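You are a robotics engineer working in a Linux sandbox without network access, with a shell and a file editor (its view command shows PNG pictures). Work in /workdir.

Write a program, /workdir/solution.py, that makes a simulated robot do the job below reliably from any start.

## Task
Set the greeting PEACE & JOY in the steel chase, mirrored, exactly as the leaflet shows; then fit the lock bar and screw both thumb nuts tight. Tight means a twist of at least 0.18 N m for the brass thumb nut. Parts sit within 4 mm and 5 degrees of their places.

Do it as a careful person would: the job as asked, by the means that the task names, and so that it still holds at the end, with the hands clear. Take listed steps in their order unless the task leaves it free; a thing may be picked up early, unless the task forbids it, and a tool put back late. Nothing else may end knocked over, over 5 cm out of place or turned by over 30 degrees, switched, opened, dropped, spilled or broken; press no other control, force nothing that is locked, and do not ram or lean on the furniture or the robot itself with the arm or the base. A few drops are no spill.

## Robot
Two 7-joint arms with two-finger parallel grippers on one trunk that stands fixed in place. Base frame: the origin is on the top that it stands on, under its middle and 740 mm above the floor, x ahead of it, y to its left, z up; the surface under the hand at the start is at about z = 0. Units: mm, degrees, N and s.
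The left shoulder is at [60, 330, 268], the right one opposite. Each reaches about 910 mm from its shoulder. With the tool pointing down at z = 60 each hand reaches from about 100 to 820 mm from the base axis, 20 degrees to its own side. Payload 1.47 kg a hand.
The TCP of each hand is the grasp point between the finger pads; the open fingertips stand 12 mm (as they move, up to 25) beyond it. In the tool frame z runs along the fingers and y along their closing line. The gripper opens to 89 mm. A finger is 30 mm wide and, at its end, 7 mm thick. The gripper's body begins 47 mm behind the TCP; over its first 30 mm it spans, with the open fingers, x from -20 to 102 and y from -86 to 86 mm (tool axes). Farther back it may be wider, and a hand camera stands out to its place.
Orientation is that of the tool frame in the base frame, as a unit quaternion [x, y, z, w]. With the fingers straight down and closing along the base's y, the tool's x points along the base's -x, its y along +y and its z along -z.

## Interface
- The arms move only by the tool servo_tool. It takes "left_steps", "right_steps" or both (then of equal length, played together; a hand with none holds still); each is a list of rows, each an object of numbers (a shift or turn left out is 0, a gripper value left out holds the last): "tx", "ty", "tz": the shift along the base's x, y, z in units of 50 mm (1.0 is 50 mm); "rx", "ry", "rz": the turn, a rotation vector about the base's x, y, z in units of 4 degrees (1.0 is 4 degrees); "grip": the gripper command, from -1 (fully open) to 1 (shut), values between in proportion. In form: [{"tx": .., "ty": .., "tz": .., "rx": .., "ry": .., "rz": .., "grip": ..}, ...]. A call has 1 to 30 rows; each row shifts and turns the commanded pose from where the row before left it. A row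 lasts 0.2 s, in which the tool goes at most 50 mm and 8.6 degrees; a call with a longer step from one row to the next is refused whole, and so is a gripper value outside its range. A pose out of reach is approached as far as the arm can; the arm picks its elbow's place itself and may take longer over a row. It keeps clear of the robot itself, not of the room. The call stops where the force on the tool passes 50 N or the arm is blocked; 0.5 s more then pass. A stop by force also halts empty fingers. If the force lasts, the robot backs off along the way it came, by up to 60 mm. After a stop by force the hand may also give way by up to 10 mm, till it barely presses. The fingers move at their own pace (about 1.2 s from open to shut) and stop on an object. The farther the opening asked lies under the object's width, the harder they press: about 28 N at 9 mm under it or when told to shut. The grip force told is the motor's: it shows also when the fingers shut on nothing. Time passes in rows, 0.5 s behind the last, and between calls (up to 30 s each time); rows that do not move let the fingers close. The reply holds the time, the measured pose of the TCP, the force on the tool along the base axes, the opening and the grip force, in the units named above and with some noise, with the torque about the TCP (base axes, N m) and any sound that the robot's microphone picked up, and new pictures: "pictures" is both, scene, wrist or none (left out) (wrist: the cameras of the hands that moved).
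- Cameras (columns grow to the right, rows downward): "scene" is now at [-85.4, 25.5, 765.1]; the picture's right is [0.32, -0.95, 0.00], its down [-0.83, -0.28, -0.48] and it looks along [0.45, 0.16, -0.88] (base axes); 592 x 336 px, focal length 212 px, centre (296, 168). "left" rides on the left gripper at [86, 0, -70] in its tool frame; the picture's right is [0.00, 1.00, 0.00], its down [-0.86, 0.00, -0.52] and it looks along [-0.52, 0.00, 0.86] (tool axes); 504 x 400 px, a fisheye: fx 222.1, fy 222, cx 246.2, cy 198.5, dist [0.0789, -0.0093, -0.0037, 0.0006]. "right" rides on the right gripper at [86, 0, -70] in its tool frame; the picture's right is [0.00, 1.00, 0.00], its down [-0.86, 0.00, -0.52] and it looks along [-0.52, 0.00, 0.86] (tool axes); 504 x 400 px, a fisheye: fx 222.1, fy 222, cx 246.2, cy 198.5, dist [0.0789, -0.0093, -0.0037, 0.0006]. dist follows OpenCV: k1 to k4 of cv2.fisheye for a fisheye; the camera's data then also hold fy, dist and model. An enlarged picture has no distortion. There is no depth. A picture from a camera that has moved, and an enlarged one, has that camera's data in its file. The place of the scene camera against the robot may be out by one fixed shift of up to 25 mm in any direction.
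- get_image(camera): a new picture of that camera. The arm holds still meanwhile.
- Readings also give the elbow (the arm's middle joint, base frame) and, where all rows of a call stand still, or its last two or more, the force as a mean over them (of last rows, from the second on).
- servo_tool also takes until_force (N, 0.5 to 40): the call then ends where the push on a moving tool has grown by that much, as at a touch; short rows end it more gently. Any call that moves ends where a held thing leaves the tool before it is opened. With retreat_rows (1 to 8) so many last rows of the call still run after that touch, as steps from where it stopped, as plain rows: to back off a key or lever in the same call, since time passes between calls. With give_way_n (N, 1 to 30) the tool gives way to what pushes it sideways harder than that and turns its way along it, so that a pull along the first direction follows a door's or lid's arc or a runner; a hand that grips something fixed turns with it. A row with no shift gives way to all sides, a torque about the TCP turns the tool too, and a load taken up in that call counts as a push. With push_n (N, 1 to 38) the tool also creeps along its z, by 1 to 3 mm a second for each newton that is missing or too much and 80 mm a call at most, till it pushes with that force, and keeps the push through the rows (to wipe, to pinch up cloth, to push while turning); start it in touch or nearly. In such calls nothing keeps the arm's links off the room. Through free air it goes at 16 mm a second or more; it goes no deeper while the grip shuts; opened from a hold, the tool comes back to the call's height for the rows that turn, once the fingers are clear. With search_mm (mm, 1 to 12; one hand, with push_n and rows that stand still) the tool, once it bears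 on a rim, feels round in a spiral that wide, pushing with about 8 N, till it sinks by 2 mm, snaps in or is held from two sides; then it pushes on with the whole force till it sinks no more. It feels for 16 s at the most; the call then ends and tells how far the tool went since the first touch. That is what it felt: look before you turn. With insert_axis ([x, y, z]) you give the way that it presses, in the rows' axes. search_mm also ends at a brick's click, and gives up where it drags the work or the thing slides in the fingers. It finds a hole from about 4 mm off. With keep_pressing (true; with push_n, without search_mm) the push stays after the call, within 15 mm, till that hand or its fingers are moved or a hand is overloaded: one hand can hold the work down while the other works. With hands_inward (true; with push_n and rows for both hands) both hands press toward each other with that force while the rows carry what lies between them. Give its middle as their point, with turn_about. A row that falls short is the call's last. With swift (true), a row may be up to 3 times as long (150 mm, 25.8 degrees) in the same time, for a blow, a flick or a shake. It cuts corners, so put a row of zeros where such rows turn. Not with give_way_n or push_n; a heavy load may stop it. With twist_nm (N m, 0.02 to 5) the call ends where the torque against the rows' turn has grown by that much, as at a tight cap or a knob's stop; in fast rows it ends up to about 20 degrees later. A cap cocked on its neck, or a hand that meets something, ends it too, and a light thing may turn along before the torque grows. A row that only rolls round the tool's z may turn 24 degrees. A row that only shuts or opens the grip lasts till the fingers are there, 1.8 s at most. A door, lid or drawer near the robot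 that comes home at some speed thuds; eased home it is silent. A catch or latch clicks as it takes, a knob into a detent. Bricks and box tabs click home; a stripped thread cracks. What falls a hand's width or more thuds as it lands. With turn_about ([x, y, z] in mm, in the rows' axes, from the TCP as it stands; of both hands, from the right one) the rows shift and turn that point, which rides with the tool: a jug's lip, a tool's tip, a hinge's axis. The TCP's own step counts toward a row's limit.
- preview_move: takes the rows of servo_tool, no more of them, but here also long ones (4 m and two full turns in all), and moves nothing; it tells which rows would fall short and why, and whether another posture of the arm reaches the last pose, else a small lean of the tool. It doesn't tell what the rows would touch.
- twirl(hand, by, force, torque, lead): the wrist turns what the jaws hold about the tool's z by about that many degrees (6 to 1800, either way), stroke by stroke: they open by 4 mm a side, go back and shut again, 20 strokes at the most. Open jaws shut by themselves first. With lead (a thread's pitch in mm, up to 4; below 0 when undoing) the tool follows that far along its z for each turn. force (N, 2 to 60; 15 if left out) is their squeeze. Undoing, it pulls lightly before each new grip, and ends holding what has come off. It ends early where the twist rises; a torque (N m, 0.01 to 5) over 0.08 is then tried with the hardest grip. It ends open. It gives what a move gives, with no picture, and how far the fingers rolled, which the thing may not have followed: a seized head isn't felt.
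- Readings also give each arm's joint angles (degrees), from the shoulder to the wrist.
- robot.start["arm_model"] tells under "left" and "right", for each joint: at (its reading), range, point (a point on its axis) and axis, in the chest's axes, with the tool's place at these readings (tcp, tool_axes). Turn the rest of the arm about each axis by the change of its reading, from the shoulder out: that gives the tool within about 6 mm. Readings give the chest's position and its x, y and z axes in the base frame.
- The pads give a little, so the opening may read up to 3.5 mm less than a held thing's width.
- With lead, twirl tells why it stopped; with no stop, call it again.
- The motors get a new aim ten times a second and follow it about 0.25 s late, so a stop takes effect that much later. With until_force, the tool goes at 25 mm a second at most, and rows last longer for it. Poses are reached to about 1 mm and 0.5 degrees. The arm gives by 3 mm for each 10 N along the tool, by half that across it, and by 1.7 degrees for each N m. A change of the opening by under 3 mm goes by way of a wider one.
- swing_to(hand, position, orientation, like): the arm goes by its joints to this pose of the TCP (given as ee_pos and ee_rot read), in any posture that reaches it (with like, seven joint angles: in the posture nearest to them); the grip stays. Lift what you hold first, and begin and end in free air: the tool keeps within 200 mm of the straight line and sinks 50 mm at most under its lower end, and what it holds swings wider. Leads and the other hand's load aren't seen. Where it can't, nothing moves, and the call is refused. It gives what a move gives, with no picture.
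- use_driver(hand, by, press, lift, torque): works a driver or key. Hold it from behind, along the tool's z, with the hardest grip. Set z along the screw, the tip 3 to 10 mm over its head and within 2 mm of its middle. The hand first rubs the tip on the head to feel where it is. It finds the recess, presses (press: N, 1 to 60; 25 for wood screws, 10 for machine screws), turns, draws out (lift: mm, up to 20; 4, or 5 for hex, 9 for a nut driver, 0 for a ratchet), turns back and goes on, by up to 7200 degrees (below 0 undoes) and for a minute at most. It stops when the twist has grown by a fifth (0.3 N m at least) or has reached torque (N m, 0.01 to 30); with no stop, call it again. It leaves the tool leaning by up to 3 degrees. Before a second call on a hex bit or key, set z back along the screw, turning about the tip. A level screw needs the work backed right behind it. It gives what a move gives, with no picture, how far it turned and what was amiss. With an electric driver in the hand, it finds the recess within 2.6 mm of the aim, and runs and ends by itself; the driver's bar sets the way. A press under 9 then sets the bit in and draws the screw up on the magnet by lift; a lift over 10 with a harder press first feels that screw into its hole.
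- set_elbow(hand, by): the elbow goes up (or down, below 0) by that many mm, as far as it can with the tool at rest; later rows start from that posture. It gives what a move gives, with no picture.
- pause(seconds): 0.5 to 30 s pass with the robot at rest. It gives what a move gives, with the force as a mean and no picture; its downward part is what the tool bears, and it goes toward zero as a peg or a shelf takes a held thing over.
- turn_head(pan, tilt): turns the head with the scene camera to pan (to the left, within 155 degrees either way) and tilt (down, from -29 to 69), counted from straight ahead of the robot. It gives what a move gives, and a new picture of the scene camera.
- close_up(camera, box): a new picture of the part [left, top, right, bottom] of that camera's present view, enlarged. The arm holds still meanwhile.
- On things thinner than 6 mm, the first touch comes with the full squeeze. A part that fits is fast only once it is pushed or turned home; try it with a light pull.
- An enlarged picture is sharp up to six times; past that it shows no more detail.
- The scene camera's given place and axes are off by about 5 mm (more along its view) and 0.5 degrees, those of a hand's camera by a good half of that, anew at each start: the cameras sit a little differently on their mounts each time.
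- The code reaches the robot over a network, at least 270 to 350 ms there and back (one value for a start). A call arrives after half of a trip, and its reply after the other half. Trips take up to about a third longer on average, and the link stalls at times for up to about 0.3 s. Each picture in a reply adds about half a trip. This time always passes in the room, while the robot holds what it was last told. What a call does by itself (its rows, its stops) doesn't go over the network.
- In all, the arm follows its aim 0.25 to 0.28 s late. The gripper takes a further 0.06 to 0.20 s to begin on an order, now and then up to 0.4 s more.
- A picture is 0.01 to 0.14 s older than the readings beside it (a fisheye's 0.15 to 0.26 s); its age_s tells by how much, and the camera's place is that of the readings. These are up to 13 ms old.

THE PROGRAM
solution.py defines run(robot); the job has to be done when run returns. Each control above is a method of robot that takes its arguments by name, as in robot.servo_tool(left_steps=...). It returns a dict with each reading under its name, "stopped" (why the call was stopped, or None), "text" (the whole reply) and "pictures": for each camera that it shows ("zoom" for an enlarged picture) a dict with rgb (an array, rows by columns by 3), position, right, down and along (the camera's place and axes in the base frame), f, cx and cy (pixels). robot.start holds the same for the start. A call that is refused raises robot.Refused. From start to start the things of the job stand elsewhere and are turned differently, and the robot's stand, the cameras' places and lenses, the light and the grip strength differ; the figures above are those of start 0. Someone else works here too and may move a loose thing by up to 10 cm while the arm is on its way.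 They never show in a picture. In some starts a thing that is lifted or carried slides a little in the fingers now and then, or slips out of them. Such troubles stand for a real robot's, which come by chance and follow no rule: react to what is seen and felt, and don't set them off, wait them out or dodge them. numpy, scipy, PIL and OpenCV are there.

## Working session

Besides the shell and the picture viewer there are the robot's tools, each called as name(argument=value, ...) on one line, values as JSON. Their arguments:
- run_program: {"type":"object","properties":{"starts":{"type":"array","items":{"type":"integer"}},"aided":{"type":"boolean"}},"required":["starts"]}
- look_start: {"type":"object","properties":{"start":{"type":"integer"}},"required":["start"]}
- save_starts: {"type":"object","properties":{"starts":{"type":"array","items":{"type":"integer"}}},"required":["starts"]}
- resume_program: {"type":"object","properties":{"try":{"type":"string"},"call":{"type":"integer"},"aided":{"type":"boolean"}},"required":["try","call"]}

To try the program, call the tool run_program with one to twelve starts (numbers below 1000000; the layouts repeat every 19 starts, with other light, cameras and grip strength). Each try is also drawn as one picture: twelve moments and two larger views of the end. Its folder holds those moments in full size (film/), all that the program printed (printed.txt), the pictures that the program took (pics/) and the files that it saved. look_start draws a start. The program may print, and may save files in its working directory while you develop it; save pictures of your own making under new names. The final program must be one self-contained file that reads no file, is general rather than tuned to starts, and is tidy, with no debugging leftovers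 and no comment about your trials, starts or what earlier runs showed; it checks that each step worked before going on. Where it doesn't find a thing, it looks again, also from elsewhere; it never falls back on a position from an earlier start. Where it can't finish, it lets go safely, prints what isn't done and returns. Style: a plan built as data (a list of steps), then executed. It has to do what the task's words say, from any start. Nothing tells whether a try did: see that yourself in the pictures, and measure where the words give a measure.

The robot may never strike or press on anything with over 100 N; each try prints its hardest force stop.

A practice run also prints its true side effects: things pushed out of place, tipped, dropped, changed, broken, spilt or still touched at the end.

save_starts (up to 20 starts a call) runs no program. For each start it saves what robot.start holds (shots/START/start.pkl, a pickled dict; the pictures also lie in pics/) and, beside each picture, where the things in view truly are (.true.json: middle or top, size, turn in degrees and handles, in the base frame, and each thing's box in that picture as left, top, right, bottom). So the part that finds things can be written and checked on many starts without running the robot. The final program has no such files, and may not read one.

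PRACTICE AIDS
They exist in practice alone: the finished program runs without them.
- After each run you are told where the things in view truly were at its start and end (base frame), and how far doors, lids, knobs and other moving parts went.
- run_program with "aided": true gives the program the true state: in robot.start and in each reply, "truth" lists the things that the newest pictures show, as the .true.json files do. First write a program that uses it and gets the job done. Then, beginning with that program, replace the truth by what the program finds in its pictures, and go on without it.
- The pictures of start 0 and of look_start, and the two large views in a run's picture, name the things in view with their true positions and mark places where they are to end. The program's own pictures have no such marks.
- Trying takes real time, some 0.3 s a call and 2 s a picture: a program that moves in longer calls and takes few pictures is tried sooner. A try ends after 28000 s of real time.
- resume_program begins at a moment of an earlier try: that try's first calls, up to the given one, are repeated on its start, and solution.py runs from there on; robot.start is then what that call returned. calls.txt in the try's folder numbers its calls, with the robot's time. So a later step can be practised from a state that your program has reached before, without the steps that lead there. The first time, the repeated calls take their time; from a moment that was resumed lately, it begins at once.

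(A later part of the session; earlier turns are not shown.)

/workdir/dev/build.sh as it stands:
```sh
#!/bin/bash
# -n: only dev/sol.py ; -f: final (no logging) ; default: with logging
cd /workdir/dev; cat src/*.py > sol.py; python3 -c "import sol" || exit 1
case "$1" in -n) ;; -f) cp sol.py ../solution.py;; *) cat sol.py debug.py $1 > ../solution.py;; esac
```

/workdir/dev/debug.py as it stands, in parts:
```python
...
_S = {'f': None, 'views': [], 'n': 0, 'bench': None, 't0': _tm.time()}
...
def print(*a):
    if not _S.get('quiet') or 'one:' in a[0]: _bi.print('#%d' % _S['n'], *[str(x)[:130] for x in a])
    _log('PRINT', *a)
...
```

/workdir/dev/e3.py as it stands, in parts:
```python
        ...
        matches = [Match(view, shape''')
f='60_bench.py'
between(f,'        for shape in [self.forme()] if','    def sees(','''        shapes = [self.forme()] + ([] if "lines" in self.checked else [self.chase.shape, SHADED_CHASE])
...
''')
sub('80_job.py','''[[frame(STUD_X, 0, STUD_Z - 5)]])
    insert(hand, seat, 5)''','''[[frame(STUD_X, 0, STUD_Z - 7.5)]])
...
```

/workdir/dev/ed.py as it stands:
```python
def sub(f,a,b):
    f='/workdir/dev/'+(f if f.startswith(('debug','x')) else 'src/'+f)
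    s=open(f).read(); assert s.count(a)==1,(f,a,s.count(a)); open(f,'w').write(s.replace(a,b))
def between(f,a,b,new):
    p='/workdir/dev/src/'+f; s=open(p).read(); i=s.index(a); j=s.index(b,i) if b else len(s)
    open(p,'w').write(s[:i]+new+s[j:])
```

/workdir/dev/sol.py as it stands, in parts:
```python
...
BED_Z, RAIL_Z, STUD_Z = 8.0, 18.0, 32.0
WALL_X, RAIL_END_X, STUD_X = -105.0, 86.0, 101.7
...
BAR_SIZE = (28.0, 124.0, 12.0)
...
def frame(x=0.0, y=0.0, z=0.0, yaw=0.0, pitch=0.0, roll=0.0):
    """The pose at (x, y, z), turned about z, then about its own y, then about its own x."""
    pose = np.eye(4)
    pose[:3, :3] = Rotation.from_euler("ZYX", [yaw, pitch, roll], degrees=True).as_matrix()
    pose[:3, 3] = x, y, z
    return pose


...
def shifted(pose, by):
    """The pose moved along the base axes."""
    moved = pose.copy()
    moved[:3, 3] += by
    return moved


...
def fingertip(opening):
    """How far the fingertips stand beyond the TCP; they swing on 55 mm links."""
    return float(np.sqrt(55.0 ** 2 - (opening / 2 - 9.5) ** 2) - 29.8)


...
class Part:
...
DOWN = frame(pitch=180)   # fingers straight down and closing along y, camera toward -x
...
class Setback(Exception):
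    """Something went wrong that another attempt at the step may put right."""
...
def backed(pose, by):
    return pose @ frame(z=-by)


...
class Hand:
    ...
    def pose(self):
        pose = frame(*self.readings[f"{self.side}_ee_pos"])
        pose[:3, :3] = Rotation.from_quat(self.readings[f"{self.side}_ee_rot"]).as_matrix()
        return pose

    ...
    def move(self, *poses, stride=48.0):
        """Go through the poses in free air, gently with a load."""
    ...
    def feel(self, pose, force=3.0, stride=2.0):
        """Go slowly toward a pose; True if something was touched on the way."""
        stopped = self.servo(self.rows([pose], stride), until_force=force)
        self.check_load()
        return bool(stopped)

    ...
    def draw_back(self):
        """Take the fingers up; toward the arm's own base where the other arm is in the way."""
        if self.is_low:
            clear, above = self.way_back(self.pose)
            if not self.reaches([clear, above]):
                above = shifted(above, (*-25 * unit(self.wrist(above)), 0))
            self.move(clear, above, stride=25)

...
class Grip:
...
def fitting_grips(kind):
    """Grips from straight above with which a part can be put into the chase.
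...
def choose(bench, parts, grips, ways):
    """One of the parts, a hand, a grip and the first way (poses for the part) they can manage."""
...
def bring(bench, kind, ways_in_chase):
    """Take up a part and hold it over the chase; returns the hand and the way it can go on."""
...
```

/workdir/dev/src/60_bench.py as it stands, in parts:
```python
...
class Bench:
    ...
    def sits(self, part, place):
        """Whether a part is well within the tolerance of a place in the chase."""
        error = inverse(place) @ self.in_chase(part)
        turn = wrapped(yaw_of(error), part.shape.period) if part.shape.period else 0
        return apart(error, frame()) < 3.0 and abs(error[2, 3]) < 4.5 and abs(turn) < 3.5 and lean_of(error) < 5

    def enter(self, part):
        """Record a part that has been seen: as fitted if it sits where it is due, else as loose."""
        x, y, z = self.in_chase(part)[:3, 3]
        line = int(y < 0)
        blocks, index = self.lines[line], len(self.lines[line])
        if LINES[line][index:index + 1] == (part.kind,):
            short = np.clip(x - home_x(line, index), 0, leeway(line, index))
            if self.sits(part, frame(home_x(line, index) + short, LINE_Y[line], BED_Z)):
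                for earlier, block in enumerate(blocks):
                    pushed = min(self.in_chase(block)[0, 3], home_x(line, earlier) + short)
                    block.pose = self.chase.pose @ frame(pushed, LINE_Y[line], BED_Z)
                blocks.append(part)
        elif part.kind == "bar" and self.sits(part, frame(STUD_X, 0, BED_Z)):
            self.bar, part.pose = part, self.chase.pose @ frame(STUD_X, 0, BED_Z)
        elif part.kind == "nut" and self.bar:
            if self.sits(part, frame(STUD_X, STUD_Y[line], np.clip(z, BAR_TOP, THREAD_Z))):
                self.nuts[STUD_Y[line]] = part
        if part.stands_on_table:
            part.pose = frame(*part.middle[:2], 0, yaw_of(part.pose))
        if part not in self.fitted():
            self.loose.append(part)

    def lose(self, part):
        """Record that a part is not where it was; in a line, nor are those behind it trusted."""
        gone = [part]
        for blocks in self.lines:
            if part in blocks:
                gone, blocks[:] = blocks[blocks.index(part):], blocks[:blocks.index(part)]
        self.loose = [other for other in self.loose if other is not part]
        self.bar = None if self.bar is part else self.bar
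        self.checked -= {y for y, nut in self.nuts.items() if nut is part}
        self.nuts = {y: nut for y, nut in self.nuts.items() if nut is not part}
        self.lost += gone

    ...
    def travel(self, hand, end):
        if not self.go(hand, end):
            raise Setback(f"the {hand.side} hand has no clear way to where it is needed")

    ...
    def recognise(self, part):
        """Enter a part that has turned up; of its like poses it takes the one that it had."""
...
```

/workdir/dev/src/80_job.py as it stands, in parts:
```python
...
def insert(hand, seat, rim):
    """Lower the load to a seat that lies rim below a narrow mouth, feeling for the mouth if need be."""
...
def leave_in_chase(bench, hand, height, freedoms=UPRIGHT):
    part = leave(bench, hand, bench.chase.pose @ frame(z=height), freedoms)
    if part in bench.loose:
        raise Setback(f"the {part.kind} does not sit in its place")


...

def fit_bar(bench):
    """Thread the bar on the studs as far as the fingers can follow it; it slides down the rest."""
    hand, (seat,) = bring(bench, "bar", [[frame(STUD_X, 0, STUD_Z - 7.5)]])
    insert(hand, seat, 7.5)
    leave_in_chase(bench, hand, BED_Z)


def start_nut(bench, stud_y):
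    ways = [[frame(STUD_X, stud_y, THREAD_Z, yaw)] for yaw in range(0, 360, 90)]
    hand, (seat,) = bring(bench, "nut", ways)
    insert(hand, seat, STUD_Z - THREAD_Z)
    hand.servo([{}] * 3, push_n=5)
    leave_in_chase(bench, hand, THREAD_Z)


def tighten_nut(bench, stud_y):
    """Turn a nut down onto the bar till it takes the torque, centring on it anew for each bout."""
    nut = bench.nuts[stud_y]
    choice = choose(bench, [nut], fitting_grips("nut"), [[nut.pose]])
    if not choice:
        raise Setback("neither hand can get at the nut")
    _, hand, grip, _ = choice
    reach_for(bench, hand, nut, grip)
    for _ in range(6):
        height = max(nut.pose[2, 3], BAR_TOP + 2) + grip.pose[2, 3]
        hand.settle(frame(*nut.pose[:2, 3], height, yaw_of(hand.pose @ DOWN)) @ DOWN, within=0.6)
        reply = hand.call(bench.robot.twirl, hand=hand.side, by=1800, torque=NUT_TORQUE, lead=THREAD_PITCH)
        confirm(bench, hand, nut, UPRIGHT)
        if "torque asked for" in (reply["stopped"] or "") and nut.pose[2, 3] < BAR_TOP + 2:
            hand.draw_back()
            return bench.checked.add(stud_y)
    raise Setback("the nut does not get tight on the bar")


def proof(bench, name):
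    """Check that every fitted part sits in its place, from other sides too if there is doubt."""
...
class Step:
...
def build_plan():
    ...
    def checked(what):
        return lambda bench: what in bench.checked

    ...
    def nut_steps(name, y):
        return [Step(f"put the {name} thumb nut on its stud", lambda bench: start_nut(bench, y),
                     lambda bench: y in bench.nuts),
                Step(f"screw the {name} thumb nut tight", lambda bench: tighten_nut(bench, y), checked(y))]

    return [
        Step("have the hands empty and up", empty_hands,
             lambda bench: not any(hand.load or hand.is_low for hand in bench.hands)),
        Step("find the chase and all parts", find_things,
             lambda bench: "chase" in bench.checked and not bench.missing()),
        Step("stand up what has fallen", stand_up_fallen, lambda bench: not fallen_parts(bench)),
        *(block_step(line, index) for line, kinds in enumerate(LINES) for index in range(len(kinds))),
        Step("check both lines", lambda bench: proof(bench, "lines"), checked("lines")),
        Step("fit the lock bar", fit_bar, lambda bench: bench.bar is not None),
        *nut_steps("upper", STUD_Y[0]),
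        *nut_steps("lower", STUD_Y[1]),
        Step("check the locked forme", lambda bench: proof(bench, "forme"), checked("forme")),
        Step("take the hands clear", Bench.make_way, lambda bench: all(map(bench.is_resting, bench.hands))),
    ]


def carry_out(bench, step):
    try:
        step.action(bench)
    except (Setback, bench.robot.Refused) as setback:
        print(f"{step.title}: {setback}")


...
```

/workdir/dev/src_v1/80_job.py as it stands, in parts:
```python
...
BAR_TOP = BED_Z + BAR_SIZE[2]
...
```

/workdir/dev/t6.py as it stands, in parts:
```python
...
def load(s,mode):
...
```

```bash
cd /workdir/dev; cat > e1.py <<'EOF'
from ed import *
sub('60_bench.py', """        elif part.kind == "bar" and self.sits(part, frame(STUD_X, 0, BED_Z)):""",
 """        elif part.kind == "bar" and self.sits(part, frame(STUD_X, 0, np.clip(z, BED_Z, BAR_TOP + 2))):""")
sub('60_bench.py', """        self.checked -= {y for y, nut in self.nuts.items() if nut is part}
""", "")
sub('80_job.py', """    if part in bench.loose:
        raise Setback(f"the {part.kind} does not sit""", """    if part in bench.loose:
        bench.lose(part)
        raise Setback(f"the {part.kind} does not sit""")
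between('80_job.py', 'def fit_bar', 'def start_nut', '''def fit_bar(bench):
    """Thread the bar on the studs as far as the fingers can follow it beside the type."""
    hand, (seat,) = bring(bench, "bar", [[frame(STUD_X, 0, STUD_Z - 7.5)]])
    insert(hand, seat, 7.5)
    leave_in_chase(bench, hand, BED_Z)


def hand_for(bench, part, grips):
    """A hand and a grip with which to work on a fitted part."""
    choice = choose(bench, [part], grips, [[part.pose]])
    if not choice:
        bench.failed_grasps.clear()
        raise Setback(f"neither hand can get at the {part.kind}")
    return choice[1:3]


def press_bar(bench):
    """Push the bar down with the shut fingers, and feel that it lies on the bed."""
    bar, tips = bench.bar, BAR_SIZE[2] + fingertip(0)
    hand, grip = hand_for(bench, bar, [Grip(frame(5, 0, tips, yaw) @ DOWN, 0, 0) for yaw in (90, 270)])
    home = bar.pose @ grip.pose
    bench.travel(hand, backed(home, 60))
    hand.grip(0)
    hand.move(backed(home, 24), stride=20)
    hand.feel(backed(home, -10), force=12, stride=3)
    gap = hand.pose[2, 3] - home[2, 3]
    hand.draw_back()
    if abs(gap) > 3:
        bench.bar = None
        bench.loose.append(Part("bar", shifted(bar.pose, (0, 0, gap))))
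        raise Setback("the bar does not come to rest on the bed")
    bench.checked.add(bar)


''')
sub('80_job.py', """    choice = choose(bench, [nut], fitting_grips("nut"), [[nut.pose]])
    if not choice:
        raise Setback("neither hand can get at the nut")
    _, hand, grip, _ = choice
""", """    hand, grip = hand_for(bench, nut, fitting_grips("nut"))
""")
sub('80_job.py', "return bench.checked.add(stud_y)", "return bench.checked.add(nut)")
sub('80_job.py', """lambda bench: tighten_nut(bench, y), checked(y))]""", """lambda bench: tighten_nut(bench, y),
                     lambda bench: bench.nuts.get(y) in bench.checked)]""")
sub('80_job.py', """        Step("fit the lock bar", fit_bar, lambda bench: bench.bar is not None),
""", """        Step("put the lock bar on the studs", fit_bar, lambda bench: bench.bar is not None),
        Step("press the lock bar down", press_bar, lambda bench: bench.bar in bench.checked),
""")
EOF
python3 e1.py; cat > x5.py <<'EOF'
def _run(robot):
    robot.start = dict(_pk.load(open('/workdir/shots/14/start.pkl','rb')), **{k:v for k,v in robot.start.items() if k!='pictures'})
    bench=Bench(robot); _S['bench']=bench
    d=[d for d in _pk.load(open('/workdir/runs/016_start14/views.pkl','rb')) if d['n']==535][0]
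    bench.chase=Part('chase',d['chase'])
    for k,p in d['fitted']+d['loose']: bench.recognise(Part(k,p))
    bench.bar=Part('bar',bench.chase.pose@frame(STUD_X,0,BED_Z))
    carry_out(bench,Step('press',press_bar,None))
    carry_out(bench,Step('press',press_bar,None))
    _bi.print(bench.bar in bench.checked)
EOF
./build.sh x5.py; sed -n '533,537p' ../runs/016_start14/calls.txt | cut -c1-150
```

```text
533 713.4 s preview_move
534 715.0 s servo_tool
535 715.3 s close_up
536 717.6 s preview_move
537 719.9 s servo_tool
```

resume_program(try="016_start14", call=534, aided=true)

```text
start 14: the program ran to its end; ended at 750 s after 25 calls; force stops 0; side effects: none; picture: runs/019_start14/film.png
truly, at the start (base frame, mm): steel type chase middle [241.0, 231.0, 16.0], turned -87.0 degrees; red star type middle [187.0, 61.0, 12.0], turned -81.0 degrees; letter e type middle [196.0, 394.0, 12.0], turned -92.0 degrees; letter c type middle [417.0, 53.0, 12.0], turned -121.0 degrees; letter a type middle [343.0, 411.0, 12.0], turned -101.0 degrees; letter e type middle [264.0, -19.0, 12.0], turned -92.0 degrees; letter p type middle [272.0, 407.0, 12.0], turned -93.0 degrees; red star type middle [497.0, 415.0, 12.0], turned -108.0 degrees; grey spacer middle [422.0, 365.0, 10.0], turned -92.0 degrees; green tree type middle [400.0, -15.0, 12.0], turned -63.0 degrees; letter y type middle [218.0, 449.0, 12.0], turned -87.0 degrees; letter o type middle [115.0, 66.0, 12.0], turned -114.0 degrees; letter j type middle [245.0, 495.0, 12.0], turned -73.0 degrees; ampersand type middle [283.0, 30.0, 12.0], turned -80.0 degrees; grey spacer middle [341.0, 43.0, 10.0], turned -78.0 degrees; alloy lock bar middle [347.0, 276.0, 6.0], turned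 5.0 degrees
truly, at the end (base frame, mm): steel type chase middle [241.0, 231.0, 16.0], turned -87.0 degrees; red star type middle [265.0, 322.0, 20.0], turned -87.0 degrees; letter e type middle [270.0, 214.0, 20.0], turned -87.0 degrees; letter c type middle [267.0, 271.0, 20.0], turned -87.0 degrees; letter a type middle [269.0, 242.0, 20.0], turned -87.0 degrees; letter e type middle [265.0, 296.0, 20.0], turned -87.0 degrees; letter p type middle [271.0, 190.0, 20.0], turned -87.0 degrees; red star type middle [273.0, 163.0, 20.0], turned -87.0 degrees; grey spacer middle [208.0, 322.0, 18.0], turned -87.0 degrees; green tree type middle [209.0, 296.0, 20.0], turned -87.0 degrees; letter y type middle [210.0, 269.0, 20.0], turned -87.0 degrees; letter o type middle [212.0, 239.0, 20.0], turned -87.0 degrees; letter j type middle [213.0, 214.0, 20.0], turned -87.0 degrees; ampersand type middle [214.0, 188.0, 20.0], turned -87.0 degrees; grey spacer middle [216.0, 158.0, 18.0], turned -87.0 degrees; alloy lock bar middle [246.0, 130.0, 14.0], turned -87.0 degrees
True
```

```bash
cd /workdir/runs; cut -c1-200 019_start14/out.txt | head -30
```

```text
== press cpu 1
#2 t718 L go.move [7] (308.7 208.7 148.4|58.2 0.3 0.0)  w 36.9 F [-0.2, -0.2, 0.5] J3 -17 EY 426  
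#3 t720 L go.move [7] (342.1 306.2 175.8|112.7 0.2 0.3)  w 36.9 F [0.1, 0.2, 0.3] J3 -17 EY 398  
#4 t722 L go.move [7] (335.8 411.2 206.5|167.9 -0.0 -0.5)  w 36.9 F [-1.3, -0.8, -0.7] J3 -16 EY 349  
#5 t724 L go.move [6] (298.6 495.2 228.7|-145.2 0.0 0.3)  w 36.9 F [-0.1, 0.4, -0.6] J3 -16 EY 306  
#9 t728 R go.move [8] (341.2 -145.7 210.8|-103.6 0.0 0.0)  w 44.6 F [0.5, 0.4, -0.5] J3 -10 EY -394  
#10 t730 R go.move [7] (323.2 -9.9 156.3|-50.1 0.0 0.1)  w 44.6 F [-0.1, 0.2, 0.1] J3 -7 EY -313  
#11 t733 R go.move [7] (247.0 126.2 104.1|3.1 0.1 0.0)  w 44.6 F [0.0, 0.2, 0.0] J3 -0 EY -219  
#12 t734 R press_bar.grip [1] (247.1 125.7 104.8|3.0 0.1 0.0)  w 0.0 F [0.1, 0.2, -0.2] J3 -0 EY -222  
#13 t736 R press_bar.move [2] (245.9 124.2 66.9|3.0 0.1 0.1)  w 0.0 F [0.6, -0.5, 0.5] J3 0 EY -202  
#14 t739 R press_bar.feel [11, 12] (247.4 126.3 44.4|3.0 -0.0 0.1)  w 0.0 F [-0.2, -0.4, 1.1] J3 1 EY -188 STOP stopped in row 11 (right hand): touch 
#16 t740 R draw_back.move [3] (245.6 123.8 109.9|3.0 -0.0 0.2)  w 0.0 F [0.5, 0.8, 1.0] J3 2 EY -226  
== press cpu 1
#20 t743 R go.move [1] (246.6 126.1 104.7|3.1 -0.1 -0.2)  w 0.0 F [0.4, 0.2, -0.8] J3 2 EY -218  
#21 t744 R press_bar.grip [1] (246.6 125.8 104.5|3.0 -0.1 -0.3)  w 0.0 F [-0.6, 0.4, 0.6] J3 2 EY -218  
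#22 t745 R press_bar.move [2] (246.3 126.7 68.4|3.6 0.1 0.1)  w 0.0 F [-0.7, 0.4, 0.4] J3 2 EY -202  
#23 t748 R press_bar.feel [12, 12] (247.6 124.7 44.3|3.1 0.1 0.1)  w 0.0 F [0.1, -0.4, 0.6] J3 3 EY -190 STOP stopped in row 12 (right hand): touch 
#25 t750 R draw_back.move [3] (248.3 124.2 109.0|3.0 0.1 0.1)  w 0.0 F [-0.6, 0.0, 0.5] J3 4 EY -224  
```

```bash
cd /workdir/dev; ./build.sh
```

```text
(no output)
```

run_program(starts=[36,19,20,21,22,24,25,26,27,29,30,31], aided=true)

```text
start 36: the program ran to its end; ended at 1263 s after 714 calls; force stops 0; side effects: none; picture: runs/020_start36/film.png
truly, at the start (base frame, mm): steel type chase middle [288.0, 254.0, 16.0], turned -83.0 degrees; red star type middle [139.0, 3.0, 12.0], turned -113.0 degrees; letter e type middle [148.0, 463.0, 12.0], turned -106.0 degrees; letter c type middle [462.0, 73.0, 12.0], turned -83.0 degrees; letter a type middle [361.0, 541.0, 12.0], turned -89.0 degrees; letter e type middle [324.0, -28.0, 12.0], turned -102.0 degrees; letter p type middle [271.0, 446.0, 12.0], turned -109.0 degrees; red star type middle [422.0, 563.0, 12.0], turned -56.0 degrees; grey spacer middle [388.0, 454.0, 10.0], turned -114.0 degrees; green tree type middle [386.0, -21.0, 12.0], turned -56.0 degrees; letter y type middle [130.0, 400.0, 12.0], turned -98.0 degrees; letter o type middle [131.0, 206.0, 12.0], turned -134.0 degrees; letter j type middle [297.0, 519.0, 12.0], turned -90.0 degrees; ampersand type middle [287.0, 71.0, 12.0], turned -94.0 degrees; grey spacer middle [350.0, 92.0, 10.0], turned -81.0 degrees; alloy lock bar middle [417.0, 317.0, 6.0], turned -15.0 degrees
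truly, at the end (base frame, mm): steel type chase middle [288.0, 254.0, 16.0], turned -84.0 degrees; red star type middle [306.0, 347.0, 20.0], turned -84.0 degrees; letter e type middle [318.0, 239.0, 20.0], turned -84.0 degrees; letter c type middle [312.0, 296.0, 20.0], turned -84.0 degrees; letter a type middle [315.0, 267.0, 20.0], turned -84.0 degrees; letter e type middle [309.0, 321.0, 20.0], turned -84.0 degrees; letter p type middle [321.0, 215.0, 20.0], turned -84.0 degrees; red star type middle [324.0, 188.0, 20.0], turned -84.0 degrees; grey spacer middle [268.0, 180.0, 18.0], turned -84.0 degrees; green tree type middle [252.0, 318.0, 20.0], turned -84.0 degrees; letter y type middle [255.0, 290.0, 20.0], turned -84.0 degrees; letter o type middle [259.0, 261.0, 20.0], turned -84.0 degrees; letter j type middle [261.0, 236.0, 20.0], turned -83.0 degrees; ampersand type middle [264.0, 210.0, 20.0], turned -83.0 degrees; grey spacer middle [249.0, 343.0, 18.0], turned -83.0 degrees; alloy lock bar middle [300.0, 154.0, 14.0], turned -84.0 degrees
#714 Done: the greeting is set and locked.

start 19: the program ran to its end; ended at 1320 s after 733 calls; force stops 0; side effects: none; picture: runs/020_start19/film.png
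truly, at the start (base frame, mm): steel type chase middle [274.0, 219.0, 16.0], turned -103.0 degrees; red star type middle [145.0, -51.0, 12.0], turned -89.0 degrees; letter e type middle [201.0, 441.0, 12.0], turned -65.0 degrees; letter c type middle [443.0, 72.0, 12.0], turned -87.0 degrees; letter a type middle [345.0, 487.0, 12.0], turned -87.0 degrees; letter e type middle [266.0, -80.0, 12.0], turned -91.0 degrees; letter p type middle [279.0, 410.0, 12.0], turned -136.0 degrees; red star type middle [539.0, 364.0, 12.0], turned -92.0 degrees; grey spacer middle [364.0, 398.0, 10.0], turned -91.0 degrees; green tree type middle [358.0, -60.0, 12.0], turned -52.0 degrees; letter y type middle [145.0, 384.0, 12.0], turned -84.0 degrees; letter o type middle [172.0, 24.0, 12.0], turned -65.0 degrees; letter j type middle [267.0, 462.0, 12.0], turned -82.0 degrees; ampersand type middle [282.0, 40.0, 12.0], turned -96.0 degrees; grey spacer middle [339.0, 19.0, 10.0], turned -76.0 degrees; alloy lock bar middle [423.0, 318.0, 6.0], turned 7.0 degrees
truly, at the end (base frame, mm): steel type chase middle [273.0, 219.0, 16.0], turned -103.0 degrees; red star type middle [286.0, 145.0, 20.0], turned -103.0 degrees; letter e type middle [297.0, 195.0, 20.0], turned -103.0 degrees; letter c type middle [310.0, 251.0, 20.0], turned -103.0 degrees; letter a type middle [303.0, 222.0, 20.0], turned -103.0 degrees; letter e type middle [315.0, 275.0, 20.0], turned -103.0 degrees; letter p type middle [291.0, 172.0, 20.0], turned -103.0 degrees; red star type middle [321.0, 301.0, 20.0], turned -103.0 degrees; grey spacer middle [229.0, 155.0, 18.0], turned -103.0 degrees; green tree type middle [261.0, 291.0, 20.0], turned -103.0 degrees; letter y type middle [255.0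, 264.0, 20.0], turned -103.0 degrees; letter o type middle [247.0, 235.0, 20.0], turned -103.0 degrees; letter j type middle [242.0, 211.0, 20.0], turned -103.0 degrees; ampersand type middle [237.0, 185.0, 20.0], turned -103.0 degrees; grey spacer middle [266.0, 316.0, 18.0], turned -103.0 degrees; alloy lock bar middle [251.0, 121.0, 14.0], turned -103.0 degrees
#160 set A as block 4 of line 1: the A is not where it should be
#733 Done: the greeting is set and locked.

start 20: the program ran to its end; ended at 1194 s after 668 calls; force stops 0; side effects: none; picture: runs/020_start20/film.png
truly, at the start (base frame, mm): steel type chase middle [242.0, 274.0, 16.0], turned -69.0 degrees; red star type middle [202.0, 12.0, 12.0], turned -109.0 degrees; letter e type middle [159.0, 448.0, 12.0], turned -87.0 degrees; letter c type middle [442.0, 43.0, 12.0], turned -75.0 degrees; letter a type middle [343.0, 559.0, 12.0], turned -107.0 degrees; letter e type middle [404.0, 104.0, 12.0], turned -117.0 degrees; letter p type middle [290.0, 452.0, 12.0], turned -75.0 degrees; red star type middle [359.0, 452.0, 12.0], turned -93.0 degrees; grey spacer middle [423.0, 451.0, 10.0], turned -61.0 degrees; green tree type middle [362.0, 45.0, 12.0], turned -82.0 degrees; letter y type middle [266.0, 561.0, 12.0], turned -86.0 degrees; letter o type middle [162.0, 99.0, 12.0], turned -103.0 degrees; letter j type middle [174.0, 514.0, 12.0], turned -80.0 degrees; ampersand type middle [274.0, 66.0, 12.0], turned -84.0 degrees; grey spacer middle [343.0, 100.0, 10.0], turned -64.0 degrees; alloy lock bar middle [390.0, 344.0, 6.0], turned 11.0 degrees
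truly, at the end (base frame, mm): steel type chase middle [243.0, 274.0, 16.0], turned -69.0 degrees; red star type middle [236.0, 369.0, 20.0], turned -69.0 degrees; letter e type middle [275.0, 267.0, 20.0], turned -69.0 degrees; letter c type middle [255.0, 321.0, 20.0], turned -69.0 degrees; letter a type middle [266.0, 293.0, 20.0], turned -69.0 degrees; letter e type middle [246.0, 344.0, 20.0], turned -69.0 degrees; letter p type middle [284.0, 245.0, 20.0], turned -69.0 degrees; red star type middle [294.0, 220.0, 20.0], turned -69.0 degrees; grey spacer middle [242.0, 197.0, 18.0], turned -69.0 degrees; green tree type middle [192.0, 326.0, 20.0], turned -69.0 degrees; letter y type middle [202.0, 301.0, 20.0], turned -69.0 degrees; letter o type middle [213.0, 273.0, 20.0], turned -69.0 degrees; letter j type middle [222.0, 250.0, 20.0], turned -69.0 degrees; ampersand type middle [231.0, 225.0, 20.0], turned -69.0 degrees; grey spacer middle [183.0, 350.0, 18.0], turned -69.0 degrees; alloy lock bar middle [279.0, 179.0, 14.0], turned -68.0 degrees
#393 set J as block 5 of line 2: the J is not where it should be
#668 Done: the greeting is set and locked.

start 21: the program ran to its end; ended at 1143 s after 620 calls; force stops 0; side effects: none; picture: runs/020_start21/film.png
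truly, at the start (base frame, mm): steel type chase middle [252.0, 268.0, 16.0], turned -61.0 degrees; red star type middle [209.0, 68.0, 12.0], turned -68.0 degrees; letter e type middle [234.0, 463.0, 12.0], turned -103.0 degrees; letter c type middle [422.0, 42.0, 12.0], turned -77.0 degrees; letter a type middle [353.0, 512.0, 12.0], turned -45.0 degrees; letter e type middle [203.0, -9.0, 12.0], turned -78.0 degrees; letter p type middle [307.0, 449.0, 12.0], turned -115.0 degrees; red star type middle [423.0, 497.0, 12.0], turned -101.0 degrees; grey spacer middle [401.0, 440.0, 10.0], turned -92.0 degrees; green tree type middle [451.0, 112.0, 12.0], turned -114.0 degrees; letter y type middle [217.0, 560.0, 12.0], turned -72.0 degrees; letter o type middle [127.0, 80.0, 12.0], turned -66.0 degrees; letter j type middle [291.0, 495.0, 12.0], turned -82.0 degrees; ampersand type middle [282.0, 79.0, 12.0], turned -108.0 degrees; grey spacer middle [364.0, 95.0, 10.0], turned -69.0 degrees; alloy lock bar middle [428.0, 342.0, 6.0], turned 20.0 degrees
truly, at the end (base frame, mm): steel type chase middle [251.0, 268.0, 16.0], turned -62.0 degrees; red star type middle [309.0, 220.0, 20.0], turned -62.0 degrees; letter e type middle [285.0, 265.0, 20.0], turned -62.0 degrees; letter c type middle [258.0, 315.0, 20.0], turned -62.0 degrees; letter a type middle [272.0, 289.0, 20.0], turned -62.0 degrees; letter e type middle [246.0, 337.0, 20.0], turned -62.0 degrees; letter p type middle [296.0, 244.0, 20.0], turned -62.0 degrees; red star type middle [234.0, 361.0, 20.0], turned -62.0 degrees; grey spacer middle [260.0, 191.0, 18.0], turned -62.0 degrees; green tree type middle [194.0, 313.0, 20.0], turned -62.0 degrees; letter y type middle [207.0, 289.0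, 20.0], turned -62.0 degrees; letter o type middle [221.0, 263.0, 20.0], turned -62.0 degrees; letter j type middle [233.0, 241.0, 20.0], turned -62.0 degrees; ampersand type middle [246.0, 217.0, 20.0], turned -62.0 degrees; grey spacer middle [182.0, 335.0, 18.0], turned -62.0 degrees; alloy lock bar middle [300.0, 178.0, 14.0], turned -62.0 degrees
#620 Done: the greeting is set and locked.

start 22: the program ran to its end; ended at 1314 s after 750 calls; force stops 0; side effects: none; picture: runs/020_start22/film.png
truly, at the start (base frame, mm): steel type chase middle [277.0, 220.0, 16.0], turned -106.0 degrees; red star type middle [98.0, 83.0, 12.0], turned -104.0 degrees; letter e type middle [198.0, 396.0, 12.0], turned -96.0 degrees; letter c type middle [453.0, -5.0, 12.0], turned -91.0 degrees; letter a type middle [307.0, 508.0, 12.0], turned -80.0 degrees; letter e type middle [182.0, -23.0, 12.0], turned -120.0 degrees; letter p type middle [336.0, 411.0, 12.0], turned -67.0 degrees; red star type middle [402.0, 522.0, 12.0], turned -63.0 degrees; grey spacer middle [398.0, 409.0, 10.0], turned -105.0 degrees; green tree type middle [340.0, -44.0, 12.0], turned -85.0 degrees; letter y type middle [211.0, 456.0, 12.0], turned -97.0 degrees; letter o type middle [170.0, 38.0, 12.0], turned -123.0 degrees; letter j type middle [235.0, 502.0, 12.0], turned -106.0 degrees; ampersand type middle [278.0, 28.0, 12.0], turned -103.0 degrees; grey spacer middle [361.0, 36.0, 10.0], turned -92.0 degrees; alloy lock bar middle [430.0, 297.0, 6.0], turned -13.0 degrees
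truly, at the end (base frame, mm): steel type chase middle [276.0, 221.0, 16.0], turned -107.0 degrees; red star type middle [283.0, 146.0, 20.0], turned -107.0 degrees; letter e type middle [298.0, 195.0, 20.0], turned -107.0 degrees; letter c type middle [314.0, 250.0, 20.0], turned -107.0 degrees; letter a type middle [305.0, 221.0, 20.0], turned -107.0 degrees; letter e type middle [321.0, 274.0, 20.0], turned -107.0 degrees; letter p type middle [291.0, 172.0, 20.0], turned -107.0 degrees; red star type middle [329.0, 299.0, 20.0], turned -107.0 degrees; grey spacer middle [275.0, 317.0, 18.0], turned -107.0 degrees; green tree type middle [268.0, 293.0, 20.0], turned -107.0 degrees; letter y type middle [260.0, 267.0, 20.0], turned -107.0 degrees; letter o type middle [252.0, 238.0, 20.0], turned -107.0 degrees; letter j type middle [244.0, 214.0, 20.0], turned -107.0 degrees; ampersand type middle [237.0, 189.0, 20.0], turned -107.0 degrees; grey spacer middle [227.0, 160.0, 18.0], turned -107.0 degrees; alloy lock bar middle [247.0, 124.0, 14.0], turned -107.0 degrees
#156 set A as block 4 of line 1: the A is not where it should be
#581 press the lock bar down: the bar does not come to rest on the bed
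#594 stand up what has fallen: the bar is not squarely between the fingers
#750 Done: the greeting is set and locked.

start 24: the program ran to its end; ended at 1230 s after 741 calls; force stops 0; side effects: none; picture: runs/020_start24/film.png
truly, at the start (base frame, mm): steel type chase middle [304.0, 307.0, 16.0], turned -85.0 degrees; red star type middle [195.0, 67.0, 12.0], turned -135.0 degrees; letter e type middle [162.0, 376.0, 12.0], turned -118.0 degrees; letter c type middle [407.0, 117.0, 12.0], turned -96.0 degrees; letter a type middle [347.0, 547.0, 12.0], turned -79.0 degrees; letter e type middle [262.0, 22.0, 12.0], turned -66.0 degrees; letter p type middle [278.0, 499.0, 12.0], turned -115.0 degrees; red star type middle [310.0, 646.0, 12.0], turned -69.0 degrees; grey spacer middle [343.0, 482.0, 10.0], turned -104.0 degrees; green tree type middle [385.0, 62.0, 12.0], turned -68.0 degrees; letter y type middle [104.0, 454.0, 12.0], turned -121.0 degrees; letter o type middle [82.0, 197.0, 12.0], turned -102.0 degrees; letter j type middle [268.0, 583.0, 12.0], turned -62.0 degrees; ampersand type middle [284.0, 127.0, 12.0], turned -83.0 degrees; grey spacer middle [351.0, 119.0, 10.0], turned -78.0 degrees; alloy lock bar middle [416.0, 448.0, 6.0], turned -7.0 degrees
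truly, at the end (base frame, mm): steel type chase middle [304.0, 307.0, 16.0], turned -85.0 degrees; red star type middle [338.0, 240.0, 20.0], turned -85.0 degrees; letter e type middle [333.0, 290.0, 20.0], turned -85.0 degrees; letter c type middle [328.0, 348.0, 20.0], turned -85.0 degrees; letter a type middle [331.0, 318.0, 20.0], turned -85.0 degrees; letter e type middle [326.0, 373.0, 20.0], turned -85.0 degrees; letter p type middle [335.0, 267.0, 20.0], turned -85.0 degrees; red star type middle [324.0, 399.0, 20.0], turned -85.0 degrees; grey spacer middle [282.0, 232.0, 18.0], turned -85.0 degrees; green tree type middle [269.0, 371.0, 20.0], turned -85.0 degrees; letter y type middle [272.0, 343.0, 20.0], turned -85.0 degrees; letter o type middle [275.0, 314.0, 20.0], turned -85.0 degrees; letter j type middle [276.0, 289.0, 20.0], turned -85.0 degrees; ampersand type middle [279.0, 262.0, 20.0], turned -85.0 degrees; grey spacer middle [267.0, 396.0, 18.0], turned -85.0 degrees; alloy lock bar middle [312.0, 206.0, 14.0], turned -85.0 degrees
#605 put the upper thumb nut on its stud: the nut slipped out of the fingers
#741 Done: the greeting is set and locked.

start 25: the program ran to its end; ended at 1158 s after 668 calls; force stops 0; side effects: none; picture: runs/020_start25/film.png
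truly, at the start (base frame, mm): steel type chase middle [294.0, 261.0, 16.0], turned -92.0 degrees; red star type middle [227.0, -9.0, 12.0], turned -77.0 degrees; letter e type middle [222.0, 473.0, 12.0], turned -104.0 degrees; letter c type middle [448.0, 89.0, 12.0], turned -103.0 degrees; letter a type middle [330.0, 565.0, 12.0], turned -51.0 degrees; letter e type middle [168.0, -2.0, 12.0], turned -114.0 degrees; letter p type middle [292.0, 439.0, 12.0], turned -120.0 degrees; red star type middle [353.0, 492.0, 12.0], turned -124.0 degrees; grey spacer middle [418.0, 446.0, 10.0], turned -61.0 degrees; green tree type middle [388.0, -22.0, 12.0], turned -71.0 degrees; letter y type middle [134.0, 400.0, 12.0], turned -132.0 degrees; letter o type middle [115.0, 138.0, 12.0], turned -67.0 degrees; letter j type middle [212.0, 526.0, 12.0], turned -91.0 degrees; ampersand type middle [271.0, 96.0, 12.0], turned -92.0 degrees; grey spacer middle [361.0, 81.0, 10.0], turned -87.0 degrees; alloy lock bar middle [398.0, 336.0, 6.0], turned 3.0 degrees
truly, at the end (base frame, mm): steel type chase middle [293.0, 261.0, 16.0], turned -92.0 degrees; red star type middle [324.0, 350.0, 20.0], turned -92.0 degrees; letter e type middle [321.0, 241.0, 20.0], turned -92.0 degrees; letter c type middle [323.0, 299.0, 20.0], turned -92.0 degrees; letter a type middle [322.0, 269.0, 20.0], turned -92.0 degrees; letter e type middle [324.0, 324.0, 20.0], turned -92.0 degrees; letter p type middle [320.0, 217.0, 20.0], turned -92.0 degrees; red star type middle [319.0, 190.0, 20.0], turned -92.0 degrees; grey spacer middle [268.0, 354.0, 18.0], turned -92.0 degrees; green tree type middle [268.0, 328.0, 20.0], turned -92.0 degrees; letter y type middle [266.0, 301.0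, 20.0], turned -92.0 degrees; letter o type middle [265.0, 271.0, 20.0], turned -92.0 degrees; letter j type middle [265.0, 247.0, 20.0], turned -92.0 degrees; ampersand type middle [263.0, 220.0, 20.0], turned -92.0 degrees; grey spacer middle [262.0, 189.0, 18.0], turned -92.0 degrees; alloy lock bar middle [290.0, 159.0, 14.0], turned -92.0 degrees
#124 set C as block 3 of line 1: the C is not where it should be
#668 Done: the greeting is set and locked.

start 26: the program ran to its end; ended at 1251 s after 717 calls; force stops 0; side effects: none; picture: runs/020_start26/film.png
truly, at the start (base frame, mm): steel type chase middle [288.0, 285.0, 16.0], turned -89.0 degrees; red star type middle [186.0, 67.0, 12.0], turned -105.0 degrees; letter e type middle [200.0, 453.0, 12.0], turned -103.0 degrees; letter c type middle [422.0, 87.0, 12.0], turned -64.0 degrees; letter a type middle [329.0, 561.0, 12.0], turned -76.0 degrees; letter e type middle [343.0, 23.0, 12.0], turned -79.0 degrees; letter p type middle [287.0, 461.0, 12.0], turned -83.0 degrees; red star type middle [417.0, 553.0, 12.0], turned -77.0 degrees; grey spacer middle [386.0, 448.0, 10.0], turned -108.0 degrees; green tree type middle [404.0, 11.0, 12.0], turned -74.0 degrees; letter y type middle [193.0, 542.0, 12.0], turned -59.0 degrees; letter o type middle [142.0, 174.0, 12.0], turned -77.0 degrees; letter j type middle [253.0, 550.0, 12.0], turned -67.0 degrees; ampersand type middle [278.0, 89.0, 12.0], turned -104.0 degrees; grey spacer middle [347.0, 77.0, 10.0], turned -89.0 degrees; alloy lock bar middle [416.0, 297.0, 6.0], turned -4.0 degrees
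truly, at the end (base frame, mm): steel type chase middle [287.0, 285.0, 16.0], turned -90.0 degrees; red star type middle [315.0, 375.0, 20.0], turned -90.0 degrees; letter e type middle [316.0, 267.0, 20.0], turned -90.0 degrees; letter c type middle [316.0, 324.0, 20.0], turned -90.0 degrees; letter a type middle [316.0, 294.0, 20.0], turned -90.0 degrees; letter e type middle [316.0, 349.0, 20.0], turned -90.0 degrees; letter p type middle [316.0, 243.0, 20.0], turned -90.0 degrees; red star type middle [317.0, 215.0, 20.0], turned -90.0 degrees; grey spacer middle [260.0, 212.0, 18.0], turned -91.0 degrees; green tree type middle [259.0, 352.0, 20.0], turned -90.0 degrees; letter y type middle [259.0, 324.0, 20.0], turned -90.0 degrees; letter o type middle [259.0, 295.0, 20.0], turned -90.0 degrees; letter j type middle [259.0, 270.0, 20.0], turned -90.0 degrees; ampersand type middle [259.0, 243.0, 20.0], turned -90.0 degrees; grey spacer middle [259.0, 377.0, 18.0], turned -90.0 degrees; alloy lock bar middle [289.0, 183.0, 14.0], turned -90.0 degrees
#152 set A as block 4 of line 1: the fingers met something beside the A
#411 set O as block 4 of line 2: the O slipped out of the fingers
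#717 Done: the greeting is set and locked.

start 27: the program ran to its end; ended at 1221 s after 675 calls; force stops 0; side effects: none; picture: runs/020_start27/film.png
truly, at the start (base frame, mm): steel type chase middle [266.0, 273.0, 16.0], turned -92.0 degrees; red star type middle [194.0, -15.0, 12.0], turned -110.0 degrees; letter e type middle [225.0, 479.0, 12.0], turned -59.0 degrees; letter c type middle [410.0, 79.0, 12.0], turned -104.0 degrees; letter a type middle [352.0, 520.0, 12.0], turned -47.0 degrees; letter e type middle [294.0, -24.0, 12.0], turned -126.0 degrees; letter p type middle [288.0, 462.0, 12.0], turned -75.0 degrees; red star type middle [437.0, 533.0, 12.0], turned -86.0 degrees; grey spacer middle [375.0, 457.0, 10.0], turned -64.0 degrees; green tree type middle [444.0, 7.0, 12.0], turned -105.0 degrees; letter y type middle [124.0, 493.0, 12.0], turned -86.0 degrees; letter o type middle [148.0, 92.0, 12.0], turned -119.0 degrees; letter j type middle [204.0, 535.0, 12.0], turned -98.0 degrees; ampersand type middle [277.0, 97.0, 12.0], turned -97.0 degrees; grey spacer middle [337.0, 89.0, 10.0], turned -93.0 degrees; alloy lock bar middle [410.0, 352.0, 6.0], turned -14.0 degrees
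truly, at the end (base frame, mm): steel type chase middle [265.0, 273.0, 16.0], turned -92.0 degrees; red star type middle [298.0, 362.0, 20.0], turned -92.0 degrees; letter e type middle [292.0, 253.0, 20.0], turned -92.0 degrees; letter c type middle [296.0, 311.0, 20.0], turned -92.0 degrees; letter a type middle [294.0, 281.0, 20.0], turned -92.0 degrees; letter e type middle [296.0, 336.0, 20.0], turned -92.0 degrees; letter p type middle [292.0, 230.0, 20.0], turned -92.0 degrees; red star type middle [291.0, 202.0, 20.0], turned -92.0 degrees; grey spacer middle [234.0, 202.0, 18.0], turned -93.0 degrees; green tree type middle [240.0, 341.0, 20.0], turned -92.0 degrees; letter y type middle [239.0, 314.0, 20.0], turned -92.0 degrees; letter o type middle [237.0, 284.0, 20.0], turned -92.0 degrees; letter j type middle [237.0, 259.0, 20.0], turned -92.0 degrees; ampersand type middle [235.0, 232.0, 20.0], turned -92.0 degrees; grey spacer middle [241.0, 367.0, 18.0], turned -92.0 degrees; alloy lock bar middle [262.0, 172.0, 14.0], turned -92.0 degrees
#675 Done: the greeting is set and locked.

start 29: the program ran to its end; ended at 1439 s after 850 calls; force stops 0; side effects: none; picture: runs/020_start29/film.png
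truly, at the start (base frame, mm): steel type chase middle [229.0, 274.0, 16.0], turned -64.0 degrees; red star type middle [205.0, 16.0, 12.0], turned -90.0 degrees; letter e type middle [243.0, 464.0, 12.0], turned -69.0 degrees; letter c type middle [454.0, 94.0, 12.0], turned -83.0 degrees; letter a type middle [260.0, 565.0, 12.0], turned -82.0 degrees; letter e type middle [309.0, 70.0, 12.0], turned -82.0 degrees; letter p type middle [336.0, 461.0, 12.0], turned -105.0 degrees; red star type middle [328.0, 565.0, 12.0], turned -55.0 degrees; grey spacer middle [413.0, 438.0, 10.0], turned -83.0 degrees; green tree type middle [340.0, -16.0, 12.0], turned -78.0 degrees; letter y type middle [144.0, 485.0, 12.0], turned -104.0 degrees; letter o type middle [232.0, 82.0, 12.0], turned -118.0 degrees; letter j type middle [289.0, 514.0, 12.0], turned -88.0 degrees; ampersand type middle [382.0, 215.0, 12.0], turned -100.0 degrees; grey spacer middle [366.0, 85.0, 10.0], turned -83.0 degrees; alloy lock bar middle [377.0, 338.0, 6.0], turned 4.0 degrees
truly, at the end (base frame, mm): steel type chase middle [229.0, 274.0, 16.0], turned -64.0 degrees; red star type middle [217.0, 367.0, 20.0], turned -64.0 degrees; letter e type middle [263.0, 269.0, 20.0], turned -64.0 degrees; letter c type middle [238.0, 321.0, 20.0], turned -64.0 degrees; letter a type middle [251.0, 294.0, 20.0], turned -64.0 degrees; letter e type middle [228.0, 343.0, 20.0], turned -64.0 degrees; letter p type middle [274.0, 247.0, 20.0], turned -64.0 degrees; red star type middle [286.0, 222.0, 20.0], turned -64.0 degrees; grey spacer middle [164.0, 345.0, 18.0], turned -64.0 degrees; green tree type middle [175.0, 322.0, 20.0], turned -65.0 degrees; letter y type middle [187.0, 297.0,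 20.0], turned -65.0 degrees; letter o type middle [199.0, 270.0, 20.0], turned -65.0 degrees; letter j type middle [210.0, 248.0, 20.0], turned -65.0 degrees; ampersand type middle [222.0, 224.0, 20.0], turned -65.0 degrees; grey spacer middle [235.0, 196.0, 18.0], turned -65.0 degrees; alloy lock bar middle [274.0, 182.0, 14.0], turned -64.0 degrees
#267 set spacer as block 1 of line 2: the spacer slipped out of the fingers
#582 press the lock bar down: the bar does not come to rest on the bed
#594 stand up what has fallen: the bar is not squarely between the fingers
#615 stand up what has fallen: neither hand can get at it
#642 stand up what has fallen: the bar is not where it should be
#669 stand up what has fallen: the bar is not where it should be
#713 put the upper thumb nut on its stud: the nut slipped out of the fingers
#850 Done: the greeting is set and locked.

start 30: the program ran to its end; ended at 1317 s after 771 calls; force stops 0; side effects: none; picture: runs/020_start30/film.png
truly, at the start (base frame, mm): steel type chase middle [296.0, 251.0, 16.0], turned -95.0 degrees; red star type middle [222.0, -34.0, 12.0], turned -124.0 degrees; letter e type middle [183.0, 443.0, 12.0], turned -76.0 degrees; letter c type middle [413.0, 45.0, 12.0], turned -83.0 degrees; letter a type middle [353.0, 498.0, 12.0], turned -95.0 degrees; letter e type middle [287.0, -1.0, 12.0], turned -117.0 degrees; letter p type middle [182.0, 393.0, 12.0], turned -99.0 degrees; red star type middle [359.0, 560.0, 12.0], turned -112.0 degrees; grey spacer middle [345.0, 444.0, 10.0], turned -108.0 degrees; green tree type middle [357.0, 8.0, 12.0], turned -79.0 degrees; letter y type middle [227.0, 501.0, 12.0], turned -121.0 degrees; letter o type middle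 [187.0, 82.0, 12.0], turned -88.0 degrees; letter j type middle [240.0, 556.0, 12.0], turned -97.0 degrees; ampersand type middle [175.0, 156.0, 12.0], turned -96.0 degrees; grey spacer middle [351.0, 65.0, 10.0], turned -81.0 degrees; alloy lock bar middle [432.0, 319.0, 6.0], turned -4.0 degrees
truly, at the end (base frame, mm): steel type chase middle [296.0, 251.0, 16.0], turned -95.0 degrees; red star type middle [318.0, 179.0, 20.0], turned -95.0 degrees; letter e type middle [323.0, 230.0, 20.0], turned -95.0 degrees; letter c type middle [327.0, 287.0, 20.0], turned -95.0 degrees; letter a type middle [324.0, 258.0, 20.0], turned -95.0 degrees; letter e type middle [329.0, 312.0, 20.0], turned -95.0 degrees; letter p type middle [320.0, 206.0, 20.0], turned -95.0 degrees; red star type middle [331.0, 338.0, 20.0], turned -95.0 degrees; grey spacer middle [261.0, 181.0, 18.0], turned -95.0 degrees; green tree type middle [273.0, 320.0, 20.0], turned -95.0 degrees; letter y type middle [271.0, 292.0, 20.0], turned -95.0 degrees; letter o type middle [268.0, 263.0, 20.0], turned -95.0 degrees; letter j type middle [266.0, 238.0, 20.0], turned -95.0 degrees; ampersand type middle [264.0, 211.0, 20.0], turned -95.0 degrees; grey spacer middle [275.0, 345.0, 18.0], turned -95.0 degrees; alloy lock bar middle [287.0, 149.0, 14.0], turned -95.0 degrees
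#94 set E as block 2 of line 1: the E is not where it should be
#317 set star as block 7 of line 1: the star slipped out of the fingers
#634 put the upper thumb nut on its stud: the nut slipped out of the fingers
#771 Done: the greeting is set and locked.

start 31: the program ran to its end; ended at 1344 s after 776 calls; force stops 0; side effects: none; picture: runs/020_start31/film.png
truly, at the start (base frame, mm): steel type chase middle [239.0, 259.0, 16.0], turned -100.0 degrees; red star type middle [209.0, 9.0, 12.0], turned -112.0 degrees; letter e type middle [289.0, 426.0, 12.0], turned -98.0 degrees; letter c type middle [409.0, 21.0, 12.0], turned -89.0 degrees; letter a type middle [264.0, 566.0, 12.0], turned -104.0 degrees; letter e type middle [351.0, -20.0, 12.0], turned -73.0 degrees; letter p type middle [281.0, 470.0, 12.0], turned -90.0 degrees; red star type middle [465.0, 430.0, 12.0], turned -90.0 degrees; grey spacer middle [347.0, 457.0, 10.0], turned -96.0 degrees; green tree type middle [284.0, -39.0, 12.0], turned -54.0 degrees; letter y type middle [187.0, 548.0, 12.0], turned -105.0 degrees; letter o type middle [283.0, 87.0, 12.0], turned -79.0 degrees; letter j type middle [195.0, 473.0, 12.0], turned -88.0 degrees; ampersand type middle [345.0, 72.0, 12.0], turned -73.0 degrees; grey spacer middle [388.0, 148.0, 10.0], turned -89.0 degrees; alloy lock bar middle [456.0, 319.0, 6.0], turned -12.0 degrees
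truly, at the end (base frame, mm): steel type chase middle [239.0, 259.0, 16.0], turned -100.0 degrees; red star type middle [282.0, 343.0, 20.0], turned -100.0 degrees; letter e type middle [264.0, 235.0, 20.0], turned -100.0 degrees; letter c type middle [274.0, 292.0, 20.0], turned -100.0 degrees; letter a type middle [269.0, 263.0, 20.0], turned -100.0 degrees; letter e type middle [277.0, 317.0, 20.0], turned -100.0 degrees; letter p type middle [260.0, 212.0, 20.0], turned -100.0 degrees; red star type middle [255.0, 185.0, 20.0], turned -100.0 degrees; grey spacer middle [199.0, 193.0, 18.0], turned -100.0 degrees; green tree type middle [223.0, 330.0, 20.0], turned -100.0 degrees; letter y type middle [218.0, 303.0, 20.0], turned -100.0 degrees; letter o type middle [213.0, 273.0, 20.0], turned -100.0 degrees; letter j type middle [208.0, 249.0, 20.0], turned -100.0 degrees; ampersand type middle [204.0, 223.0, 20.0], turned -100.0 degrees; grey spacer middle [227.0, 355.0, 18.0], turned -100.0 degrees; alloy lock bar middle [221.0, 160.0, 14.0], turned -100.0 degrees
#384 set Y as block 3 of line 2: neither hand can bring the Y to its place
#776 Done: the greeting is set and locked.
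```

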